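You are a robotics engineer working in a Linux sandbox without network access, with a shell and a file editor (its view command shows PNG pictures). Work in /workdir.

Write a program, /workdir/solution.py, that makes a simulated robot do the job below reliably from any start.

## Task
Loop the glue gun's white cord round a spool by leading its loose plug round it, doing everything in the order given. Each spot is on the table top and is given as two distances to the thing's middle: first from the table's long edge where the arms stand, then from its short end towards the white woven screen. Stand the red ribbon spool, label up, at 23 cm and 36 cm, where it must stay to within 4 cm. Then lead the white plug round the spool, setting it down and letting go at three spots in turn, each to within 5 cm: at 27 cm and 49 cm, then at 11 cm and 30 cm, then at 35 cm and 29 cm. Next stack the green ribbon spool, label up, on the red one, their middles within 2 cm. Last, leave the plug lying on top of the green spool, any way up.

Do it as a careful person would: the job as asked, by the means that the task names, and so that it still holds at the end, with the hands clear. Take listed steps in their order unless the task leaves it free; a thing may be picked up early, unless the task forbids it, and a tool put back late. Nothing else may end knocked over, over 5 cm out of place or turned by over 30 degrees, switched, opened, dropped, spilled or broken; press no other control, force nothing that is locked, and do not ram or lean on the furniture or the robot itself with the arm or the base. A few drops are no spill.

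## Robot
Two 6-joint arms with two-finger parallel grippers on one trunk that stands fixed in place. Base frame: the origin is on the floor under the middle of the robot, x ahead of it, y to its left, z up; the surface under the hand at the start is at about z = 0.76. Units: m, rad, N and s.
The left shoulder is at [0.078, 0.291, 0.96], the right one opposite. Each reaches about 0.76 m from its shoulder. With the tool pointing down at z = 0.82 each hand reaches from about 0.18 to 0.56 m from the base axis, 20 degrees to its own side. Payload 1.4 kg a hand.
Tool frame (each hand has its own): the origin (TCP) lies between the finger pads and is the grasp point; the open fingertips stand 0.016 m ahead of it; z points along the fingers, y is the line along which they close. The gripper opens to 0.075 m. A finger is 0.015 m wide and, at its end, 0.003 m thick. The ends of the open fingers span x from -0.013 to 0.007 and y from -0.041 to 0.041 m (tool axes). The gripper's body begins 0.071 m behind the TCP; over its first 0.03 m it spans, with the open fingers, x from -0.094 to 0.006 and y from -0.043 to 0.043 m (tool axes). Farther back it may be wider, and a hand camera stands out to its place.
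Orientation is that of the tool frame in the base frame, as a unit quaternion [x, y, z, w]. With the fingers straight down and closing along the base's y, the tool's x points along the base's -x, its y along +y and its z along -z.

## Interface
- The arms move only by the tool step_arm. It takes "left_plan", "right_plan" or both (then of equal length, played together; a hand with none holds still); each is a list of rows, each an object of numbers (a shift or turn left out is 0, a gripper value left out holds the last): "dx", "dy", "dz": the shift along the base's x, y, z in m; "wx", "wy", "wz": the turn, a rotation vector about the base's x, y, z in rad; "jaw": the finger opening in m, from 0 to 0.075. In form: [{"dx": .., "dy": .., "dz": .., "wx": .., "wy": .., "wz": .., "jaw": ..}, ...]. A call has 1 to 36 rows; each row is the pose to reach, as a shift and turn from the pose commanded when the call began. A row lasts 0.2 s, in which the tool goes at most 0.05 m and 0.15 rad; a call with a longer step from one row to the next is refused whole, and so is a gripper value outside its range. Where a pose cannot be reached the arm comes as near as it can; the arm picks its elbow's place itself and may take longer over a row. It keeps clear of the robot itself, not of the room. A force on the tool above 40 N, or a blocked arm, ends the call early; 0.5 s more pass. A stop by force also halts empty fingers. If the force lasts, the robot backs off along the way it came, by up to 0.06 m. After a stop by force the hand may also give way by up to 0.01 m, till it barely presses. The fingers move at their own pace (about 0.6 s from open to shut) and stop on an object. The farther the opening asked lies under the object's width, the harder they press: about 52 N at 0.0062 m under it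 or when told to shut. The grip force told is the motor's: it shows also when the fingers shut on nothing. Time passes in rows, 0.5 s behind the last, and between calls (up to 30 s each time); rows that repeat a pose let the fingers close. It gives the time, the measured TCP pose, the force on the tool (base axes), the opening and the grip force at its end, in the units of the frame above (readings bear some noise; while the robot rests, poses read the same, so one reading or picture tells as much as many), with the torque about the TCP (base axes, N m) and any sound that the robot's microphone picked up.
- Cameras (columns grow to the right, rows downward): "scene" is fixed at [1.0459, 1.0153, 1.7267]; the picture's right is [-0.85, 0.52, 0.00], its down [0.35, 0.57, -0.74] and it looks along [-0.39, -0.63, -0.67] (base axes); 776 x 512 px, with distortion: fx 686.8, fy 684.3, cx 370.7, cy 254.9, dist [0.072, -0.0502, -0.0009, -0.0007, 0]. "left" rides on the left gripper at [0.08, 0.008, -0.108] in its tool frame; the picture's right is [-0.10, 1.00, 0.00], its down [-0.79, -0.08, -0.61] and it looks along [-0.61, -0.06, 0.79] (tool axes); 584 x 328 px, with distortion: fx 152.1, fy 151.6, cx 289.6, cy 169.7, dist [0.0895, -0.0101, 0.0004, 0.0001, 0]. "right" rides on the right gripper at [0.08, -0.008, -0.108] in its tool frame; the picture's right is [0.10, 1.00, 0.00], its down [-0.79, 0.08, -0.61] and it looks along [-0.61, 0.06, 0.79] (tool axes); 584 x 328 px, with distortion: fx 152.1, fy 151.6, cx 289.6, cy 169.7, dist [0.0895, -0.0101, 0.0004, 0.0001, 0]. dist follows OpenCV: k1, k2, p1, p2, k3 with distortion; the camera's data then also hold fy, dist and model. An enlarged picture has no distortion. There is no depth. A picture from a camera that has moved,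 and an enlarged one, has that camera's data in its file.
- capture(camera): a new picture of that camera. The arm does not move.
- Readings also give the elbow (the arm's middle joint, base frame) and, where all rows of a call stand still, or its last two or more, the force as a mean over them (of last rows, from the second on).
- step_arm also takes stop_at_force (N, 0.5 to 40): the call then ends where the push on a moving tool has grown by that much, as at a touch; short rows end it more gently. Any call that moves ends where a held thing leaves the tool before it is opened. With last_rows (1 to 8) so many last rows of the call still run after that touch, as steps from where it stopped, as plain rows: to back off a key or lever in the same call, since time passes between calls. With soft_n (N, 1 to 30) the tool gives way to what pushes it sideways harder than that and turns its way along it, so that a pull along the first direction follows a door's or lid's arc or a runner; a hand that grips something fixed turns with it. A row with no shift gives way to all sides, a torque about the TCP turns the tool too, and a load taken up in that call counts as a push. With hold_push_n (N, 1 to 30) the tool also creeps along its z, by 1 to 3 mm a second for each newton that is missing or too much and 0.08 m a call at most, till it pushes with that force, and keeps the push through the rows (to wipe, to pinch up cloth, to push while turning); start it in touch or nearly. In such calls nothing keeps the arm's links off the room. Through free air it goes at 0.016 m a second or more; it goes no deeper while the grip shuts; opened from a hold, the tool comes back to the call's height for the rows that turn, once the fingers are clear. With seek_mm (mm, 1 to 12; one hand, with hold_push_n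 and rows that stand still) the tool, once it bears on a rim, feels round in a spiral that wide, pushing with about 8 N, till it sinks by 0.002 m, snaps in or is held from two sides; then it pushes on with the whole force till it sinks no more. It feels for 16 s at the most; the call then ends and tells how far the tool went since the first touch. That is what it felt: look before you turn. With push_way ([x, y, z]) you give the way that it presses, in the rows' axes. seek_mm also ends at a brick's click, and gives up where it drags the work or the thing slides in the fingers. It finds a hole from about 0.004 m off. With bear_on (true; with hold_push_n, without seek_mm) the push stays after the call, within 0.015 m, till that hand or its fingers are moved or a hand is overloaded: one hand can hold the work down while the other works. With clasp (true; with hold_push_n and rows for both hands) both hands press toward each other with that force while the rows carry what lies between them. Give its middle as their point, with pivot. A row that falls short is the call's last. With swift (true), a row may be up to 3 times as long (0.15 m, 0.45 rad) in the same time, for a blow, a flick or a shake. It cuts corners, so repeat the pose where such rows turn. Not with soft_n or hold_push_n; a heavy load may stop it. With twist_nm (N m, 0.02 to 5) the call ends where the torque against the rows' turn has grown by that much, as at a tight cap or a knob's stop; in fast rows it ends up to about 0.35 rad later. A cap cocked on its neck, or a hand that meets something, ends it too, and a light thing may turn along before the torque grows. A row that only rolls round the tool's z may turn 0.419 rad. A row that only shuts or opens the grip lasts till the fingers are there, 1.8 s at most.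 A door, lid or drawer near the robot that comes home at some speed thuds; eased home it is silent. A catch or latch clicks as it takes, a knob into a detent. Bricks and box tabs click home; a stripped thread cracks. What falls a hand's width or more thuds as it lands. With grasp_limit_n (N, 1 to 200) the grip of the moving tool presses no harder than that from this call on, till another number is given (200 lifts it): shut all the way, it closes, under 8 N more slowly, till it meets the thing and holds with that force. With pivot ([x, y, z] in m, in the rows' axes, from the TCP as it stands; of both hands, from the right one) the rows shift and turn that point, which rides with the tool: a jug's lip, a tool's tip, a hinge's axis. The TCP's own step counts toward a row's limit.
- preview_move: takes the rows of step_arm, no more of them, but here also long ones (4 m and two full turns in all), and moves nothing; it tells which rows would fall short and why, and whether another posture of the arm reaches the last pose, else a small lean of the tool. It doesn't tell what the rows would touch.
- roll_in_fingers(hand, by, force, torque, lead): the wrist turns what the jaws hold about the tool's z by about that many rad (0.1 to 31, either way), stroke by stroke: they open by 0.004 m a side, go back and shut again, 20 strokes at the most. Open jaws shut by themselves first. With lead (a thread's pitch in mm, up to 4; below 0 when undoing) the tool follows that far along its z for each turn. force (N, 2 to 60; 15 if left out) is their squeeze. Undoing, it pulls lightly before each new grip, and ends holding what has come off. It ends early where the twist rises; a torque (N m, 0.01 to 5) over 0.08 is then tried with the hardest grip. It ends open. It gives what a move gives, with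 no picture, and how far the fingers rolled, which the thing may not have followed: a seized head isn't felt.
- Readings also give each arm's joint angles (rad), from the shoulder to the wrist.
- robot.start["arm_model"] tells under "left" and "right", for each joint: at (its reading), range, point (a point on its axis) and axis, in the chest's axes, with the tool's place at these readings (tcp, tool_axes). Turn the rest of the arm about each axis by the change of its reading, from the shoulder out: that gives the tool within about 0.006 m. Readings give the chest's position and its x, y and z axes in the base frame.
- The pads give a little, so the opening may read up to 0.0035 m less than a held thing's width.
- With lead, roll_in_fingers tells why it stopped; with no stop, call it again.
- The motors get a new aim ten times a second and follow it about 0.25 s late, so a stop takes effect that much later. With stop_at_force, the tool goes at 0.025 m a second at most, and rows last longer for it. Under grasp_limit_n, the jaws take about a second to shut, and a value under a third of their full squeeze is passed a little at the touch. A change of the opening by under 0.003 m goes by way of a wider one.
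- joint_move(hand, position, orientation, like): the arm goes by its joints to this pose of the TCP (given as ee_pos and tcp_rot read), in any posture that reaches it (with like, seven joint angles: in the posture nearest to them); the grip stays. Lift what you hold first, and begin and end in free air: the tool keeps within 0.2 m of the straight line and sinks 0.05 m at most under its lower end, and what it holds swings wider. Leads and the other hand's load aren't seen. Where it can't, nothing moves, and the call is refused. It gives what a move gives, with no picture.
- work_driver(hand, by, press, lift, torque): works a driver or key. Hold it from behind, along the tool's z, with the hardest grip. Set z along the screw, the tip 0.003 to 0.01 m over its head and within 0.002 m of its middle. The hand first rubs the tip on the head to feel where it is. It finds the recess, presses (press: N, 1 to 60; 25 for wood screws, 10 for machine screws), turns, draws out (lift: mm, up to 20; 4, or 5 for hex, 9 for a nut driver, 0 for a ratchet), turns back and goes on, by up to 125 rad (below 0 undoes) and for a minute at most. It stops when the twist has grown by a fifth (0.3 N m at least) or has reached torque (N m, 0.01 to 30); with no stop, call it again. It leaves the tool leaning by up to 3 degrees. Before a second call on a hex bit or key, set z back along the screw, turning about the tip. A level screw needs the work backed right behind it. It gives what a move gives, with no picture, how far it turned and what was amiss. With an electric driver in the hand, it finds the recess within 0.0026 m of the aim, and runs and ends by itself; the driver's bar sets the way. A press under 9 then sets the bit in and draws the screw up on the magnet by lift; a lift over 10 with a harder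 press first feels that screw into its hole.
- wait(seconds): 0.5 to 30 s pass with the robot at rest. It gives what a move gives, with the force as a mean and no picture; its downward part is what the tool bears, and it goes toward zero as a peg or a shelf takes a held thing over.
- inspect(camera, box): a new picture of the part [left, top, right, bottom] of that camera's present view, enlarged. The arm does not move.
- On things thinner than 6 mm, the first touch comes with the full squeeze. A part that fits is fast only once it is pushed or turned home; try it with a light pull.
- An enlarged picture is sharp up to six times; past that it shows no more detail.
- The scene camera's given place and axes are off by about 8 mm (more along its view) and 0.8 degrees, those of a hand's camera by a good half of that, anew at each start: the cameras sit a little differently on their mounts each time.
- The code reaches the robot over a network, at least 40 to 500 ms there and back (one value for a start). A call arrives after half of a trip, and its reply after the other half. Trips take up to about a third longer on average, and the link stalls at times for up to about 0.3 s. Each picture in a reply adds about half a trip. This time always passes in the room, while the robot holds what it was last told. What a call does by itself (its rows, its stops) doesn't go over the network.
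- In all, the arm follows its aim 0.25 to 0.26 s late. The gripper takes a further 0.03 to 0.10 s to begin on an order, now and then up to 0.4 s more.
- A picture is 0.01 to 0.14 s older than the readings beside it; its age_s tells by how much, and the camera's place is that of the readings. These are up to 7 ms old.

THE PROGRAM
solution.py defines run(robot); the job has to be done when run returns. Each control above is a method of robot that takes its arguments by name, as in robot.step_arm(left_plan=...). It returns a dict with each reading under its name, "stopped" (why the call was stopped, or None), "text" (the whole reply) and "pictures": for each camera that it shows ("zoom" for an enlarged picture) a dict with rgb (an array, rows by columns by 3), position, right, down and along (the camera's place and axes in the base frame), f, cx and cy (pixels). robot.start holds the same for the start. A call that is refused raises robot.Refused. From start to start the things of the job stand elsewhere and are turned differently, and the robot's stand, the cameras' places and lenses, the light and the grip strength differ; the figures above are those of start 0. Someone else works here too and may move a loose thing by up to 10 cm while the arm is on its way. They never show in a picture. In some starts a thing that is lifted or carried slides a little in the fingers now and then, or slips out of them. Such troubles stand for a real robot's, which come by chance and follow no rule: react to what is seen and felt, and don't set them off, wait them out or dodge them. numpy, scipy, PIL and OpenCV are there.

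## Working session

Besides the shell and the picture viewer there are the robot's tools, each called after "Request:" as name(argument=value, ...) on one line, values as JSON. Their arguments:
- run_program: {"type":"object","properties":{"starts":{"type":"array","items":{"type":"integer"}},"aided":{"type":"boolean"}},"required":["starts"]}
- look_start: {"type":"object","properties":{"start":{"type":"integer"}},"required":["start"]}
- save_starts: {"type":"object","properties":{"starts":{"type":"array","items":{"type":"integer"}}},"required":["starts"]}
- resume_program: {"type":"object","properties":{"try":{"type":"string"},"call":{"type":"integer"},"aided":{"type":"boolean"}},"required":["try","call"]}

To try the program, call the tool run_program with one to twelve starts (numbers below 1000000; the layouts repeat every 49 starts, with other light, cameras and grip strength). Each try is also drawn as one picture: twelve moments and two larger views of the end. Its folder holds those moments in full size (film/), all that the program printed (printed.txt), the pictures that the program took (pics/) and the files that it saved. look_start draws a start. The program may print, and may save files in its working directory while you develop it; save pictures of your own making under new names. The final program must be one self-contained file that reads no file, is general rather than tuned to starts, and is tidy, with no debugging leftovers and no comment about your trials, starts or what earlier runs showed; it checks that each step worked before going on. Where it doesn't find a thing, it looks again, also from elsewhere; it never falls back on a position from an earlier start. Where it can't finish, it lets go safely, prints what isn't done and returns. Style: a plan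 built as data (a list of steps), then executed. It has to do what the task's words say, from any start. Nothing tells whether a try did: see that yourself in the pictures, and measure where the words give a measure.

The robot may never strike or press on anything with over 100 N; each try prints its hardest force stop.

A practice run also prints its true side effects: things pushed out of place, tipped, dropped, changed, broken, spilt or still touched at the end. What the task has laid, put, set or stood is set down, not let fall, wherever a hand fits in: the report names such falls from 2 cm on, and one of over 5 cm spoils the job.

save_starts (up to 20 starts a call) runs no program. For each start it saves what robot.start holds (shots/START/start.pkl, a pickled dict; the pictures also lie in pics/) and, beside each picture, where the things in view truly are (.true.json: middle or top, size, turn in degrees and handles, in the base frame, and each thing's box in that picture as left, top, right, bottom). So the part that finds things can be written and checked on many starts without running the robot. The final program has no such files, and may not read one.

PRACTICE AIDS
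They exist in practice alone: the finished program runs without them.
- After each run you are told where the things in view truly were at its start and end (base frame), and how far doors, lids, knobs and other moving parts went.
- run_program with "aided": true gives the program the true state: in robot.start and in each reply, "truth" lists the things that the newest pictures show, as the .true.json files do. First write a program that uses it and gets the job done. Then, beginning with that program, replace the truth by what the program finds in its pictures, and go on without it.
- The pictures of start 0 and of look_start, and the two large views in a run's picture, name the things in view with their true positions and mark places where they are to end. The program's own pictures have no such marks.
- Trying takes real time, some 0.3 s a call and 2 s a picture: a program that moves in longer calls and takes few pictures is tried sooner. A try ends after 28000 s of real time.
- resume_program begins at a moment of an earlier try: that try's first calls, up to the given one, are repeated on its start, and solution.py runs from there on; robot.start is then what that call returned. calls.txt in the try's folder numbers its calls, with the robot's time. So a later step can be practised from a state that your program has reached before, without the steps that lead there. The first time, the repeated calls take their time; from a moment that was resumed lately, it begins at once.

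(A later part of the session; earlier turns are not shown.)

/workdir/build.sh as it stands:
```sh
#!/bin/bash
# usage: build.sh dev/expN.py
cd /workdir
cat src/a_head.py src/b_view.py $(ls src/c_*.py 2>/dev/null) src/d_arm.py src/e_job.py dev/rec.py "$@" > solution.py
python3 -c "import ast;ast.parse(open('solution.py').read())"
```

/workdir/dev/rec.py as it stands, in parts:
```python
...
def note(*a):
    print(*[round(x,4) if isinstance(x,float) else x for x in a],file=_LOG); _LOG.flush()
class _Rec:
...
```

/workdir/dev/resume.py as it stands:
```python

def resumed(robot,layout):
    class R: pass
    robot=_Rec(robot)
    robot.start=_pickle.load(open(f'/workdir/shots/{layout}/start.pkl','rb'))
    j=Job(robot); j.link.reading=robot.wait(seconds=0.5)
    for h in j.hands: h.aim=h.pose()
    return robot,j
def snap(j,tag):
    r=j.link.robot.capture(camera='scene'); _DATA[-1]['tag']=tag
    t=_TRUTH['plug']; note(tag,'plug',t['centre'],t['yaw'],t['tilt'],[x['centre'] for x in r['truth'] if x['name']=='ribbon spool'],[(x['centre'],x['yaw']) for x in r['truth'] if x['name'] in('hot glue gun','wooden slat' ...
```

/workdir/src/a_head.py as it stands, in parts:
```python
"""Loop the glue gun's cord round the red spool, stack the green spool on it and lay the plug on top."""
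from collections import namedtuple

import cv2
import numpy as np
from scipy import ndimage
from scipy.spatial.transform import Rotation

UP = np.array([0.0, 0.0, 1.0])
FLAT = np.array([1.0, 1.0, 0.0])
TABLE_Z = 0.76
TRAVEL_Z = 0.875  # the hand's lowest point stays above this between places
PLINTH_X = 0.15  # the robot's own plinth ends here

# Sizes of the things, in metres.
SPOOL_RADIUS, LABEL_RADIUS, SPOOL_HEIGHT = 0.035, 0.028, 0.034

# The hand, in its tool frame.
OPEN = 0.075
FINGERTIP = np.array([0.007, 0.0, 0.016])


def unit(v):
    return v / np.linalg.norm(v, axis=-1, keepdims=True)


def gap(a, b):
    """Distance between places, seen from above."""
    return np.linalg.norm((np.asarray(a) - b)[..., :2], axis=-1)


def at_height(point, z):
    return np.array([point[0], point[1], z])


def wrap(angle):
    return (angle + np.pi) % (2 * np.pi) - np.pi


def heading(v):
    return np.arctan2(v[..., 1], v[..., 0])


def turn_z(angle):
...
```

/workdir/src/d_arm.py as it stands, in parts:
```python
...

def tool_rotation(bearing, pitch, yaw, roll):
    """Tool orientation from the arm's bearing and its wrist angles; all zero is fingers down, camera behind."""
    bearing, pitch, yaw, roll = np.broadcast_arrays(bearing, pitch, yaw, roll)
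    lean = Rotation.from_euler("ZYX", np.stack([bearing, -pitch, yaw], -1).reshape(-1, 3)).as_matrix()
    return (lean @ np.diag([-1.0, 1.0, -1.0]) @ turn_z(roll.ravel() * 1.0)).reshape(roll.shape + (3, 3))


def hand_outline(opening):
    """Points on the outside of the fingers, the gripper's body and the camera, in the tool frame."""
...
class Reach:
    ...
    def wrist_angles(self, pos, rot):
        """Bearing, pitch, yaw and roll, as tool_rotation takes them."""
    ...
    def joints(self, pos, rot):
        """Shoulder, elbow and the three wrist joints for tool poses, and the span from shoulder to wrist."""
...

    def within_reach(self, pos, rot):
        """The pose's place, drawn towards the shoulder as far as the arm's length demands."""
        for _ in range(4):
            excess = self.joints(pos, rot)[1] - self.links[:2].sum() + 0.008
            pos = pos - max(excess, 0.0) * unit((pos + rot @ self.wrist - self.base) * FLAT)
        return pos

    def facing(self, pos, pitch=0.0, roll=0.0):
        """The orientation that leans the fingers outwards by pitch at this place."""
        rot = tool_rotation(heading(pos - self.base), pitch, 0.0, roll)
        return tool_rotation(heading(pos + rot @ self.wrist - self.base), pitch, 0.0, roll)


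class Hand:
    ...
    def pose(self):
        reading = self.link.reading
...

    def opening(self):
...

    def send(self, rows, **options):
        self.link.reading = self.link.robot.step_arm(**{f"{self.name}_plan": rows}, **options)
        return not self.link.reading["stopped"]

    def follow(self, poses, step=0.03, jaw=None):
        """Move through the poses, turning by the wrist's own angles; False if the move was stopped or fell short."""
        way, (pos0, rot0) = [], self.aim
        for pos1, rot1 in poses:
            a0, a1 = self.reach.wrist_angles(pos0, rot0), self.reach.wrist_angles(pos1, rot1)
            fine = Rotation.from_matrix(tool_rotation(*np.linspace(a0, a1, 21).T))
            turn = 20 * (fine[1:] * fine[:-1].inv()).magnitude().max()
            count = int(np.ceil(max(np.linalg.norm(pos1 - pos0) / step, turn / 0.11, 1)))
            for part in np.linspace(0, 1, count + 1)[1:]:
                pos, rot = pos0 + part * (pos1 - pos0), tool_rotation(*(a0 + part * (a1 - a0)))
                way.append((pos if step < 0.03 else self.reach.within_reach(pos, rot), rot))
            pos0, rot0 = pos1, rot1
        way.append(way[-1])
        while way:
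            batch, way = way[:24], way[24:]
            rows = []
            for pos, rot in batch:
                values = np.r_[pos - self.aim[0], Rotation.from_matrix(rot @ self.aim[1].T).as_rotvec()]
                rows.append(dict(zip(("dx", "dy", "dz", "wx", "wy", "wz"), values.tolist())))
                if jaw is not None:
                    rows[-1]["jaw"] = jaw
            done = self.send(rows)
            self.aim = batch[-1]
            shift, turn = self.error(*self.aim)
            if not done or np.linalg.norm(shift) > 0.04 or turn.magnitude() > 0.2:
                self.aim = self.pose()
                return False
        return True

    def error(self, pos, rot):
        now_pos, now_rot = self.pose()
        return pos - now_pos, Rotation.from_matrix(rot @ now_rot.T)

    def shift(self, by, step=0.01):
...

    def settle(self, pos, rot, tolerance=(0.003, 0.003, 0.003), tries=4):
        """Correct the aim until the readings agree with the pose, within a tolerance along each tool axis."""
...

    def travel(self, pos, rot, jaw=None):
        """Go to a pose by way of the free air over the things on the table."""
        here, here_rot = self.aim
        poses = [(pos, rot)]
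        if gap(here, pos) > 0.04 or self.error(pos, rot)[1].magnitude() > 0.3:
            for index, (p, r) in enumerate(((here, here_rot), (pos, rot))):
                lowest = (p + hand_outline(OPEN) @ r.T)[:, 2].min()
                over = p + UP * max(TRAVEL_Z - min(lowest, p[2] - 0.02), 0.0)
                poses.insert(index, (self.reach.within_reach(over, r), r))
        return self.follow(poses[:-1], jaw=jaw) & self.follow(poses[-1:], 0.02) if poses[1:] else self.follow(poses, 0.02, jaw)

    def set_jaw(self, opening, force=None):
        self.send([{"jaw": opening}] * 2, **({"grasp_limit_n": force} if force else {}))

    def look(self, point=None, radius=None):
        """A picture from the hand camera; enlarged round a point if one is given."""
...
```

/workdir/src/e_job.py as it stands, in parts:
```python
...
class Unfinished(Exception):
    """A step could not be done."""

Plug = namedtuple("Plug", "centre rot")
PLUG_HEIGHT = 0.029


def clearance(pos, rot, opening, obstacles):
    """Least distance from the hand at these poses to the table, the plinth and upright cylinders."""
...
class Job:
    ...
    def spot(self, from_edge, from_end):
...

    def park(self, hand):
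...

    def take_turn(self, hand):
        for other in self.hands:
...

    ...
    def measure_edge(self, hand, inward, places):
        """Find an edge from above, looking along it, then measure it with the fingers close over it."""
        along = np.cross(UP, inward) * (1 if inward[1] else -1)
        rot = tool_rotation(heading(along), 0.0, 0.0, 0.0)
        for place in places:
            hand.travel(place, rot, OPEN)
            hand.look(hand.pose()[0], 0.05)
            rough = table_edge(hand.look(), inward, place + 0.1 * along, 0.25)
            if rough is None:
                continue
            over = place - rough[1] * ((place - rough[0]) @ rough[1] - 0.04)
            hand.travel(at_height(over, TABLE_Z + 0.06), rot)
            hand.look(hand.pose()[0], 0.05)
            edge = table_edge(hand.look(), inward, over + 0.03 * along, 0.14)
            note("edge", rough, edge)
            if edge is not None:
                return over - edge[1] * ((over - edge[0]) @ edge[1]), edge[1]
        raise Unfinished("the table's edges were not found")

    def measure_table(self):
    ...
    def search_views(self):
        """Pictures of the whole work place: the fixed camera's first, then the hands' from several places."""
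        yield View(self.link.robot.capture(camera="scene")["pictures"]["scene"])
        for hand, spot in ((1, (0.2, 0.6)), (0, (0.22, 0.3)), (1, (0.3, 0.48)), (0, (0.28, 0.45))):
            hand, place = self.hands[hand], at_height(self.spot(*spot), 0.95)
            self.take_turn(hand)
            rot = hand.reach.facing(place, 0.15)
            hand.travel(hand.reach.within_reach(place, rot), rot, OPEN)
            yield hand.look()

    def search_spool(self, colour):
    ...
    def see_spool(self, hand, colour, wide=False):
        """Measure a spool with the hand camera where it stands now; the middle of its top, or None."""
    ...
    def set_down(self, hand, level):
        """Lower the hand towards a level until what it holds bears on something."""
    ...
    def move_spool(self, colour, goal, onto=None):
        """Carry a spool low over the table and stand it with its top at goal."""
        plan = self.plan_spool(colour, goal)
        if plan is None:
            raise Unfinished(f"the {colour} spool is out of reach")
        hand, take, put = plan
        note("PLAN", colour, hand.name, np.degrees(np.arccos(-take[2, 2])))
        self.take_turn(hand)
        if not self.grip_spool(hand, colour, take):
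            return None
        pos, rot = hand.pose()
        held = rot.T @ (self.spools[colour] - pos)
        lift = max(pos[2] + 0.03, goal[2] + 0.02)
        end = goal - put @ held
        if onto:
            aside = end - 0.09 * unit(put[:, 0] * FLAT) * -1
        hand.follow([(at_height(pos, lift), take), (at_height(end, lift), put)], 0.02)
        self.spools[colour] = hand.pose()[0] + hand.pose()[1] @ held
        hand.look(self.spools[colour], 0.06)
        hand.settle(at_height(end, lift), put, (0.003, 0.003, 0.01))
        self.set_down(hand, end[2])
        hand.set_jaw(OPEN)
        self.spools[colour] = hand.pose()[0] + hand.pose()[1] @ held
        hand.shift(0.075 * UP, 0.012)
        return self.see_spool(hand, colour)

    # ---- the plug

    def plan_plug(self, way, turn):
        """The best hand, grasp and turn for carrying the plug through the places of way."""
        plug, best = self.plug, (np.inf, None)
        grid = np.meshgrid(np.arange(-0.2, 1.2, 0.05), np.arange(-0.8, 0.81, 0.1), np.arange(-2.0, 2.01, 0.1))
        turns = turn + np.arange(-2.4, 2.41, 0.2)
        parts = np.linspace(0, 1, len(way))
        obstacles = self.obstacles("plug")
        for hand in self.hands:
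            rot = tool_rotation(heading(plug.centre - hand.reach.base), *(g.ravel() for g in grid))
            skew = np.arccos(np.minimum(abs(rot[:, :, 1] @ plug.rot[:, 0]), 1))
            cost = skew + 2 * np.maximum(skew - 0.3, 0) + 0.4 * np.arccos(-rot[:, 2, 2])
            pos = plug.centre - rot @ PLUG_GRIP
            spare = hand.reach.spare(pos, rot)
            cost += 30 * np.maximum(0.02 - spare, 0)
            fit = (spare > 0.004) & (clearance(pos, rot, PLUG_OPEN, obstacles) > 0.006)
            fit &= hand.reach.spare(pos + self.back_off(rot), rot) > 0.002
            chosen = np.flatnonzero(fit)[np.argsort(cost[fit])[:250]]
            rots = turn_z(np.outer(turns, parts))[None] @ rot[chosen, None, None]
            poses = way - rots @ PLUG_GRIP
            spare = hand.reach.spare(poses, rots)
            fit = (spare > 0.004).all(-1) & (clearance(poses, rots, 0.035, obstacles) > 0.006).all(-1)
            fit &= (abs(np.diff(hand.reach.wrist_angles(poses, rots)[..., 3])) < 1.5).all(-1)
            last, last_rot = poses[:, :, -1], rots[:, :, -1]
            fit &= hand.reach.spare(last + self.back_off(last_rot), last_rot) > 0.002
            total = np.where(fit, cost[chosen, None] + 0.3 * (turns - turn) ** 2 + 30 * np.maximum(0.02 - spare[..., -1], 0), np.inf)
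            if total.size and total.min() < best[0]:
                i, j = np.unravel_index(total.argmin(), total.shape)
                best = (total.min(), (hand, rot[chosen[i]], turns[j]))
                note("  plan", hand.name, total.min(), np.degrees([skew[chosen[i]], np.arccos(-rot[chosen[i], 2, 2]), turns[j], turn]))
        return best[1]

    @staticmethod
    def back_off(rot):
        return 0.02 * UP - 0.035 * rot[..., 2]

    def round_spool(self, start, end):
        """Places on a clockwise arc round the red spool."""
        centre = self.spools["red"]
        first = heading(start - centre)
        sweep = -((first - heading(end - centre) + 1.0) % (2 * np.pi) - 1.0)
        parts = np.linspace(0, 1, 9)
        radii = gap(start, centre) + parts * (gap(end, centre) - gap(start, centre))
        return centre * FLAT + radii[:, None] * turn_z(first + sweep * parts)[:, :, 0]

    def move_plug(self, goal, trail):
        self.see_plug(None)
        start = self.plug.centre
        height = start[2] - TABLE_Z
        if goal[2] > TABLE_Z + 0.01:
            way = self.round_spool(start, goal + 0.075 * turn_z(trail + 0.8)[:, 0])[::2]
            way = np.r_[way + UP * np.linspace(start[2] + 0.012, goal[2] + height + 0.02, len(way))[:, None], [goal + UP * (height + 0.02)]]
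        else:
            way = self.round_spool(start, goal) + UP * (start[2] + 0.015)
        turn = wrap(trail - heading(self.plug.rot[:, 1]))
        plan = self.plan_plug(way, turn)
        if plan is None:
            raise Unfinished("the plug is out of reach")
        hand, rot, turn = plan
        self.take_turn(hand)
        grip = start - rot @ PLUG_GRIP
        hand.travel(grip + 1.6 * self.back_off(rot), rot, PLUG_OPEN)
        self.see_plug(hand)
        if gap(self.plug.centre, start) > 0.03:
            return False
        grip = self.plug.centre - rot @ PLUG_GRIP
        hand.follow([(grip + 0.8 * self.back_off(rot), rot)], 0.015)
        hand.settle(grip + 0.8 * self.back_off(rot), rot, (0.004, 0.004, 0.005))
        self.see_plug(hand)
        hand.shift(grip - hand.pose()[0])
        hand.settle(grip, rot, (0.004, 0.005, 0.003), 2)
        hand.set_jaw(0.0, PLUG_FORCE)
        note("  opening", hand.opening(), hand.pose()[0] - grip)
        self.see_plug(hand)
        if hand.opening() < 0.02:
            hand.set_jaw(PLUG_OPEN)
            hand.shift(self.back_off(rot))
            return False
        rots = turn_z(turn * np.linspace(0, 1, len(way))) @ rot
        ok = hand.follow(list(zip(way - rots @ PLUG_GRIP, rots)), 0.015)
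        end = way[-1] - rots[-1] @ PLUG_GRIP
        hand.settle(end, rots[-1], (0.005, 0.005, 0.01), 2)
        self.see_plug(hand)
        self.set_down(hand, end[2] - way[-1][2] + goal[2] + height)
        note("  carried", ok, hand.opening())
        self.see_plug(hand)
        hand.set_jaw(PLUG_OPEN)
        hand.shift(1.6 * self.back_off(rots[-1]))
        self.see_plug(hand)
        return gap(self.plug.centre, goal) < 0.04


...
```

```bash
cd /workdir && python3 - <<'EOF'
p='src/d_arm.py'; s=open(p).read()
old=s[s.index('    def within_reach('):s.index('    def facing(')]
new='''    def ease(self, pos, rot):
        """The pose, drawn in and leant outwards as far as the arm's length and its wrist demand."""
        for _ in range(8):
            q, span = self.joints(pos, rot)
            out = unit((pos + rot @ self.wrist - self.base) * FLAT)
            pos = pos - max(span - self.links[:2].sum() + 0.008, 0.0) * out
            lean = np.clip(q[2] - self.limits[2, 1] + 0.08, 0.0, 0.15)
            rot = Rotation.from_rotvec(0.6 * lean * np.cross(out, UP)).as_matrix() @ rot
        return pos, rot

    def balls(self, pos, rot):
        """Centres of the balls (radii in BALLS) that cover the hand and the forearm at these poses."""
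        shoulder = self.joints(pos, rot)[0][..., :1]
        pitch = self.wrist_angles(pos, rot)[..., 1:2]
        wrist = pos + rot @ self.wrist
        out = unit((wrist - self.base) * FLAT)
        elbow = self.base + self.stand_off * out + self.links[0] * (np.sin(shoulder) * out + np.cos(shoulder) * UP)
        joint = wrist - self.links[2] * (np.sin(pitch) * out - np.cos(pitch) * UP)
        arm = np.stack([wrist, joint, 0.67 * joint + 0.33 * elbow, 0.33 * joint + 0.67 * elbow], -2)
        return np.concatenate([pos[..., None, :] + HAND_BALLS @ np.swapaxes(rot, -1, -2), arm], -2)

'''
s=s.replace(old,new)
s=s.replace('''def tool_rotation(''','''HAND_BALLS = np.array([(0, 0, 0), (-0.015, 0, -0.04), (-0.07, 0, -0.08), (-0.015, 0, -0.08), (-0.044, 0, -0.12),
                       (0.04, 0, -0.11), (0.08, 0, -0.108)])
BALLS = np.array([0.03, 0.045, 0.055, 0.055, 0.045, 0.02, 0.025, 0.045, 0.05, 0.04, 0.04])


def tool_rotation(''',1)
old=s[s.index('    def send('):s.index('    def error(')]
new='''    def send(self, rows, **options):
        reading = self.link.reading = self.link.robot.step_arm(**{f"{self.name}_plan": rows}, **options)
        return not reading["stopped"] and "out of reach" not in reading["text"]

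    def between(self, poses, step):
        """Poses a row apart on the way from the present aim through these, turning by the wrist's own angles."""
        way = []
        for (pos0, rot0), (pos1, rot1) in zip([self.aim] + poses, poses):
            a0, a1 = self.reach.wrist_angles(pos0, rot0), self.reach.wrist_angles(pos1, rot1)
            fine = Rotation.from_matrix(tool_rotation(*np.linspace(a0, a1, 21).T))
            turn = 20 * (fine[1:] * fine[:-1].inv()).magnitude().max()
            count = int(np.ceil(max(np.linalg.norm(pos1 - pos0) / step, turn / 0.12, 1) - 1e-6))
            way += [(pos0 + part * (pos1 - pos0), tool_rotation(*(a0 + part * (a1 - a0))))
                    for part in np.linspace(0, 1, count + 1)[1:]]
        return way

    def follow(self, poses, step=0.015, jaw=None, ease=False):
        """Move through the poses; False if the move was stopped or fell short."""
        way = self.between(poses, step)
        if ease:
            way = self.between([self.reach.ease(*pose) for pose in way], 0.045)
        way.append(way[-1])
        while way:
            batch, way = way[:36], way[36:]
            rows = []
            for pos, rot in batch:
                values = np.r_[pos - self.aim[0], Rotation.from_matrix(rot @ self.aim[1].T).as_rotvec()]
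                rows.append(dict(zip(("dx", "dy", "dz", "wx", "wy", "wz"), values.tolist())))
                if jaw is not None:
                    rows[-1]["jaw"] = jaw
            done = self.send(rows)
            self.aim = batch[-1] if done else self.pose()
            if not done:
                return False
        return True

'''
s=s.replace(old,new)
old=s[s.index('    def travel('):s.index('    def set_jaw(')]
new='''    def travel(self, pos, rot, jaw=None):
        """Go to a pose, or near it, by way of the free air over the things on the table."""
        if gap(self.aim[0], pos) > 0.04 or self.error(pos, rot)[1].magnitude() > 0.3:
            overs = [(p + UP * max(TRAVEL_Z - min((p + hand_outline(OPEN) @ r.T)[:, 2].min(), p[2] - 0.02), 0.0), r)
                     for p, r in (self.aim, (pos, rot))]
            if not self.follow(overs, 0.035, jaw, ease=True):
                return False
        return self.follow([(pos, rot)], 0.02, jaw, ease=True)

'''
s=s.replace(old,new)
open(p,'w').write(s)

p='src/e_job.py'; s=open(p).read()
s=s.replace("hand.travel(hand.reach.within_reach(place, rot), rot, OPEN)","hand.travel(place, rot, OPEN)")
s=s.replace('''Plug = namedtuple("Plug", "centre rot")
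PLUG_HEIGHT = 0.029
''','''Plug = namedtuple("Plug", "centre cord")  # the middle of its body, and the heading in which the cord leaves it
Carry = namedtuple("Carry", "hand grasp rots")
''')
s=s.replace('''        if onto:
            aside = end - 0.09 * unit(put[:, 0] * FLAT) * -1
''','')
old=s[s.index('    # ---- the plug'):]
new='''    # ---- the plug

    def plan_carry(self, hands, way, turns, other=None):
        """The best hand, grasp and orientations for carrying the plug through the places of way; or None.

        turns holds how far the plug should have turned at each place; other is the other hand's balls.
        """
        plug, obstacles, best = self.plug, self.obstacles("plug"), (np.inf, None)
        side = turn_z(plug.cord)[:, 1]
        flip, lean = (g.ravel() for g in np.meshgrid([0, np.pi], np.arange(-1.2, 1.21, 0.1)))
        square = Rotation.from_rotvec(np.outer(lean, side)).as_matrix() @ tool_rotation(plug.cord + flip, 0, 0, 0)
        twist, tip = (g.ravel() for g in np.meshgrid(np.arange(-0.5, 0.51, 0.1), np.arange(-0.8, 0.81, 0.1)))
        skews = Rotation.from_rotvec(np.outer(twist, UP) + np.outer(tip, np.cross(side, UP)))
        short = np.arange(-2.4, 2.41, 0.15)
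        carried = turn_z(turns + np.outer(short, np.linspace(0, 1, len(way) + 1)[1:]))[None] @ square[:, None, None]
        grasps = skews.as_matrix()[None] @ square[:, None]
        for hand in hands:
            def strain(pos, rot, opening):
                spare = hand.reach.spare(pos, rot)
                cost = np.where(spare > 0.002, 20 * np.maximum(0.02 - spare, 0), np.inf)
                cost += 100 * np.maximum(0.008 - clearance(pos, rot, opening, obstacles), 0)
                if other is not None:
                    apart = np.linalg.norm(hand.reach.balls(pos, rot)[..., None, :] - other, axis=-1) - BALLS[:, None] - BALLS
                    cost += 40 * np.maximum(0.03 - apart.min((-1, -2)), 0)
                return cost

            pos = plug.centre - grasps @ PLUG_GRIP
            take = np.maximum(strain(pos, grasps, PLUG_OPEN), strain(pos + back_off(grasps), grasps, PLUG_OPEN))
            take += skews.magnitude() + 2 * np.maximum(skews.magnitude() - 0.3, 0)
            poses = way - carried @ PLUG_GRIP
            last = carried[:, :, -1]
            put = strain(poses, carried, 0.035).max(-1) + strain(poses[:, :, -1] + back_off(last), last, PLUG_OPEN)
            rolls = hand.reach.wrist_angles(poses, carried)[..., 3]
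            put += np.where((abs(np.diff(rolls)) < 2).all(-1), 0.8 * short ** 2, np.inf)
            jump = abs(hand.reach.wrist_angles(pos, grasps)[..., 3, None] - rolls[:, None, :, 0]) > 2
            total = np.where(jump, np.inf, take[:, :, None] + put[:, None] + 0.4 * abs(lean)[:, None, None])
            i, j, k = np.unravel_index(total.argmin(), total.shape)
            note("  plan", hand.name, total.min(), "take/put", take[i, j], put[i, k], "lean twist tip short", np.degrees([lean[i], twist[j], tip[j], short[k]]).round())
            if total.min() < best[0]:
                best = (total.min(), Carry(hand, grasps[i, j], carried[i, k]))
        return best[1]

    def steadying_pose(self, hand):
        """Where a hand's shut fingertips rest on the red spool, the hand leaning away to its own side."""
        away = np.radians(100 if hand.name == "left" else -115)
        rot = tool_rotation(away + np.pi, 0.55, 0.0, 0.0)
        return self.spools["red"] - rot @ FINGERTIP, rot

    def steady(self, hand):
        """Press on the red spool, so that the cord cannot drag it along."""
        pos, rot = self.steadying_pose(hand)
        hand.travel(pos + 0.05 * UP - 0.02 * rot[:, 2], rot, OPEN)
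        self.see_spool(hand, "red")
        pos, rot = self.steadying_pose(hand)
        hand.follow([(pos + 0.02 * UP, rot)], jaw=0.0)
        hand.settle(pos + 0.02 * UP, rot, (0.005, 0.005, 0.01), 2)
        self.set_down(hand, pos[2])
        hand.shift(-0.004 * UP)

    def grip_plug(self, hand, rot):
        """Bring the fingers round the plug's body and shut them; True if they hold it."""
        planned = self.plug
        hand.travel(planned.centre - rot @ PLUG_GRIP + 1.8 * back_off(rot), rot, PLUG_OPEN)
        self.see_plug(hand)
        if gap(self.plug.centre, planned.centre) > 0.03 or abs(wrap(self.plug.cord - planned.cord)) > 0.35:
            return False
        hover = self.plug.centre - rot @ PLUG_GRIP + 0.8 * back_off(rot)
        hand.follow([(hover, rot)])
        hand.settle(hover, rot, (0.004, 0.004, 0.005))
        self.see_plug(hand)
        grip = self.plug.centre - rot @ PLUG_GRIP
        hand.shift(grip - hand.pose()[0])
        hand.settle(grip, rot, (0.004, 0.005, 0.003), 2)
        hand.set_jaw(0.0, PLUG_FORCE)
        note("  opening", hand.opening(), hand.pose()[0] - grip)
        if hand.opening() > 0.02:
            return True
        hand.set_jaw(PLUG_OPEN)
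        hand.shift(back_off(rot))
        return False

    def move_plug(self, way, turns, goal, hands, helper=None):
        """Carry the plug through the places of way and set it down on the surface at goal."""
        other = helper.reach.balls(*self.steadying_pose(helper)) if helper else None
        carry = self.plan_carry(hands, way, np.array(turns), other)
        if carry is None:
            raise Unfinished("the plug is out of reach")
        hand, height = carry.hand, self.plug.centre[2] - TABLE_Z
        self.take_turn(hand)
        if not self.grip_plug(hand, carry.grasp):
            return False
        self.see_plug(hand)
        if helper:
            self.steady(helper)
        poses = list(zip(way - carry.rots @ PLUG_GRIP, carry.rots))
        ok = hand.follow(poses)
        end, rot = poses[-1]
        hand.settle(end, rot, (0.004, 0.004, 0.01), 2)
        self.see_plug(hand)
        self.set_down(hand, end[2] - way[-1][2] + goal[2] + height)
        note("  carried", ok, hand.opening())
        self.see_plug(hand)
        hand.set_jaw(PLUG_OPEN)
        hand.follow([(hand.aim[0] + 1.8 * back_off(rot), rot)], ease=True)
        self.see_plug(hand)
        if helper:
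            helper.shift(0.03 * UP)
            self.park(helper)
        return gap(self.plug.centre, goal) < 0.03

    def round_red(self, polar):
        """Places for the plug's middle at angles (degrees from the table's cross axis) and distances from the red spool."""
        angles, radii = np.array(polar).T
        ways = turn_z(np.radians(angles) + heading(self.table_axes[0]))[:, :, 0]
        return at_height(self.spools["red"], self.plug.centre[2] + 0.008) + radii[:, None] * ways


def back_off(rot):
    return 0.02 * UP - 0.035 * rot[..., 2]


SPOOL_GRIP, SPOOL_FORCE = 0.011, 20
PLUG_GRIP, PLUG_OPEN, PLUG_FORCE = np.array([-0.003, 0.0, 0.005]), 0.062, 30

'''
s=s.replace(old,new)
open(p,'w').write(s)
EOF
cat > dev/truthplug.py <<'EOF'
def see_plug(self,hand):
    if hand is None:
        self.link.robot.capture(camera='scene')
    else:
        hand.look(self.plug.centre if gap(self.plug.centre,hand.pose()[0])<0.07 else hand.pose()[0],0.06)
    t=_TRUTH['plug']; C=np.array(t['centre']); C[2]+=0.008*np.cos(np.radians(t['tilt']))
    self.plug=Plug(C,np.radians(t['yaw']+90))
    note('   PLUG',t['centre'],t['yaw'],t['tilt'], [x['centre'] for x in _DATA[-1]['truth'] if x['name']=='ribbon spool'],'call',self.link.robot.n)
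Job.see_plug=see_plug
EOF
cat > dev/exp3.py <<'EOF'
def nudge(j,goal,helper=None):
    for i in range(2):
        if gap(j.plug.centre,goal)<0.03: return
        note('NUDGE')
        way=np.array([j.plug.centre+0.008*UP,at_height(goal,j.plug.centre[2]+0.008)])
        j.move_plug(way,[0,0],goal,j.hands)
def run(robot):
    robot=_Rec(robot)
    try:
        j=Job(robot); j.measure_table(); j.search_spool('red'); j.search_spool('green'); j.see_plug(None)
        left,right=j.hands
        for i in range(4):
            if j.move_spool('red',j.spot(0.23,0.36)+SPOOL_HEIGHT*UP) is not None: break
        j.see_plug(None)
        g=j.spot(0.27,0.49); note('SPOT1',g)
        for i in range(3):
            z=j.plug.centre[2]
            way=np.array([j.plug.centre+0.03*UP,at_height(g,z+0.06)+[-0.03,-0.01,0],at_height(g,z+0.01)])
            if j.move_plug(way,[0,0,0],g,j.hands) or gap(j.plug.centre,g)<0.08: break
        nudge(j,g); snap(j,'spot1')
        g=j.spot(0.11,0.30); note('SPOT2',g)
        way=np.r_[j.round_red([(-80,0.13),(-110,0.115),(-140,0.115),(-165,0.15),(-188,0.17)]),[at_height(g,j.plug.centre[2]+0.008)]]
        j.move_plug(way,np.radians([0,0,0,-5,-15,-45]),g,[right],left); snap(j,'spot2')
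        nudge(j,g)
        g=j.spot(0.35,0.29); note('SPOT3',g)
        way=np.r_[j.round_red([(-210,0.135),(-240,0.17),(-265,0.24),(-285,0.24),(-310,0.19)]),[at_height(g,j.plug.centre[2]+0.008)]]
        j.move_plug(way,np.radians([0,-30,-55,-85,-120,-155]),g,[left],right); snap(j,'spot3')
        nudge(j,g)
        j.take_turn(left); p,r=j.steadying_pose(left); left.travel(p+0.06*UP,r,OPEN); j.see_spool(left,'red')
        for i in range(4):
            if j.move_spool('green',at_height(j.spools['red'],TABLE_Z+2*SPOOL_HEIGHT),'red') is not None: break
        for h in j.hands: j.park(h)
        j.see_plug(None); snap(j,'stacked')
        g=at_height(j.spools['green'],TABLE_Z+2*SPOOL_HEIGHT); dz=2*SPOOL_HEIGHT+0.02
        way=np.array([j.plug.centre+dz*UP,at_height(g,j.plug.centre[2]+dz)])
        j.move_plug(way,np.radians([-10,-60]),g,j.hands)
        for h in j.hands: j.park(h)
        snap(j,'end')
        note('shifts',[np.median(h.shifts,0) for h in j.hands],[np.std(h.shifts,0) for h in j.hands])
    finally:
        _pickle.dump(_DATA,open('data.pkl','wb'))
EOF
./build.sh dev/resume.py dev/truthplug.py dev/exp3.py
```

```text
(no output)
```

Request:
run_program(starts=[0,11], aided=true)

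```text
start 0: the program ran to its end; ended at 262 s after 208 calls; force stops 0; side effects: none; picture: runs/014_start0/film.png
truly, at the start (base frame, m): ribbon spool middle [0.499, -0.042, 0.777], turned 89.0 degrees; craft table far end top [0.55, 0.23, 0.76], turned 0.0 degrees; glue gun plug middle [0.61, -0.019, 0.78], turned 156.0 degrees; craft table top [0.66, -0.5, 0.76], turned 0.0 degrees; ribbon spool middle [0.334, -0.108, 0.777], turned 39.0 degrees; small wooden block middle [0.33, -0.33, 0.765], turned 0.0 degrees; craft adhesive tube middle [0.52, -0.23, 0.771], turned 90.0 degrees; small wooden block middle [0.25, -0.33, 0.765], turned 0.0 degrees; small wooden block middle [0.41, -0.33, 0.765], turned 0.0 degrees; adhesive tube cap middle [0.582, -0.23, 0.779], turned 90.0 degrees; wooden plaque middle [0.55, -0.33, 0.767], turned 0.0 degrees; small wooden block middle [0.45, -0.41, 0.765], turned 0.0 degrees; candle holder middle [0.318, -0.506, 0.822], turned 0.0 degrees; round glass plate middle [0.32, -0.51, 0.762], turned 0.0 degrees; wooden slat middle [0.723, -0.13, 0.773], turned 90.0 degrees
truly, at the end (base frame, m): ribbon spool middle [0.558, 0.1, 0.777], turned 146.0 degrees; craft table far end top [0.55, 0.23, 0.76], turned 0.0 degrees; glue gun plug middle [0.546, 0.112, 0.842], turned 141.0 degrees; craft table top [0.66, -0.5, 0.76], turned 0.0 degrees; ribbon spool middle [0.565, 0.101, 0.811], turned 81.0 degrees; candle holder middle [0.318, -0.506, 0.822], turned 0.0 degrees; small wooden block middle [0.25, -0.33, 0.765], turned 0.0 degrees; small wooden block middle [0.33, -0.33, 0.765], turned 0.0 degrees; small wooden block middle [0.41, -0.33, 0.765], turned 0.0 degrees; round glass plate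 middle [0.32, -0.51, 0.762], turned 0.0 degrees; small wooden block middle [0.45, -0.41, 0.765], turned 0.0 degrees; craft adhesive tube middle [0.52, -0.23, 0.771], turned 90.0 degrees; wooden plaque middle [0.55, -0.33, 0.767], turned 0.0 degrees; square base board middle [0.545, -0.47, 0.766], turned 0.0 degrees; adhesive tube cap middle [0.582, -0.23, 0.779], turned 90.0 degrees; paint brush middle [0.562, -0.6, 0.767], turned -17.0 degrees
truly, parts that move: glue gun stand turns from 0 (shut) to 120 (open) degrees: -0 at the start, -0 to -0 on the way, -0 at the end; loaded glue stick slides from 0 (shut) to 134 (open) mm: 0 at the start, 0 to 0 on the way, 0 at the end; glue gun trigger turns from 0 (shut) to 20 (open) degrees: -0 at the start, -0 to -0 on the way, -0 at the end

start 11: the program ran to its end; ended at 369 s after 231 calls; force stops 0; side effects: none; picture: runs/014_start11/film.png
truly, at the start (base frame, m): ribbon spool middle [0.509, -0.083, 0.777], turned -88.0 degrees; craft table far end top [0.6, 0.18, 0.76], turned 0.0 degrees; glue gun plug middle [0.611, -0.067, 0.78], turned 5.0 degrees; craft table top [0.71, -0.55, 0.76], turned 0.0 degrees; ribbon spool middle [0.34, -0.191, 0.777], turned -47.0 degrees; small wooden block middle [0.3, -0.38, 0.765], turned 0.0 degrees; small wooden block middle [0.38, -0.38, 0.765], turned 0.0 degrees; small wooden block middle [0.46, -0.38, 0.765], turned 0.0 degrees; craft adhesive tube middle [0.57, -0.28, 0.771], turned 90.0 degrees; adhesive tube cap middle [0.632, -0.28, 0.779], turned 90.0 degrees; small wooden block middle [0.5, -0.46, 0.765], turned 0.0 degrees; wooden plaque middle [0.6, -0.38, 0.767], turned 0.0 degrees; candle holder middle [0.368, -0.556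, 0.822], turned 0.0 degrees; round glass plate middle [0.37, -0.56, 0.762], turned 0.0 degrees
truly, at the end (base frame, m): ribbon spool middle [0.503, 0.126, 0.777], turned -60.0 degrees; craft table far end top [0.6, 0.18, 0.76], turned 0.0 degrees; glue gun plug middle [0.538, 0.072, 0.78], turned -21.0 degrees; craft table top [0.71, -0.55, 0.76], turned 0.0 degrees; ribbon spool middle [0.475, 0.127, 0.811], turned 9.0 degrees; small wooden block middle [0.3, -0.38, 0.765], turned 0.0 degrees; small wooden block middle [0.38, -0.38, 0.765], turned 0.0 degrees; candle holder middle [0.368, -0.556, 0.822], turned 0.0 degrees; small wooden block middle [0.46, -0.38, 0.765], turned 0.0 degrees; round glass plate middle [0.37, -0.56, 0.762], turned 0.0 degrees; small wooden block middle [0.5, -0.46, 0.765], turned 0.0 degrees; craft adhesive tube middle [0.57, -0.28, 0.771], turned 90.0 degrees; wooden plaque middle [0.6, -0.38, 0.767], turned 0.0 degrees; square base board middle [0.595, -0.52, 0.766], turned 0.0 degrees; adhesive tube cap middle [0.632, -0.28, 0.779], turned 90.0 degrees
truly, parts that move: glue gun stand turns from 0 (shut) to 120 (open) degrees: -0 at the start, -0 to -0 on the way, -0 at the end; glue gun trigger turns from 0 (shut) to 20 (open) degrees: -0 at the start, -0 to -0 on the way, -0 at the end; loaded glue stick slides from 0 (shut) to 134 (open) mm: 0 at the start, 0 to 0 on the way, 0 at the end; glue gun switch slides from 0 (shut) to 9 (open) mm: 9 at the start, 9 to 9 on the way, 9 at the end
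```

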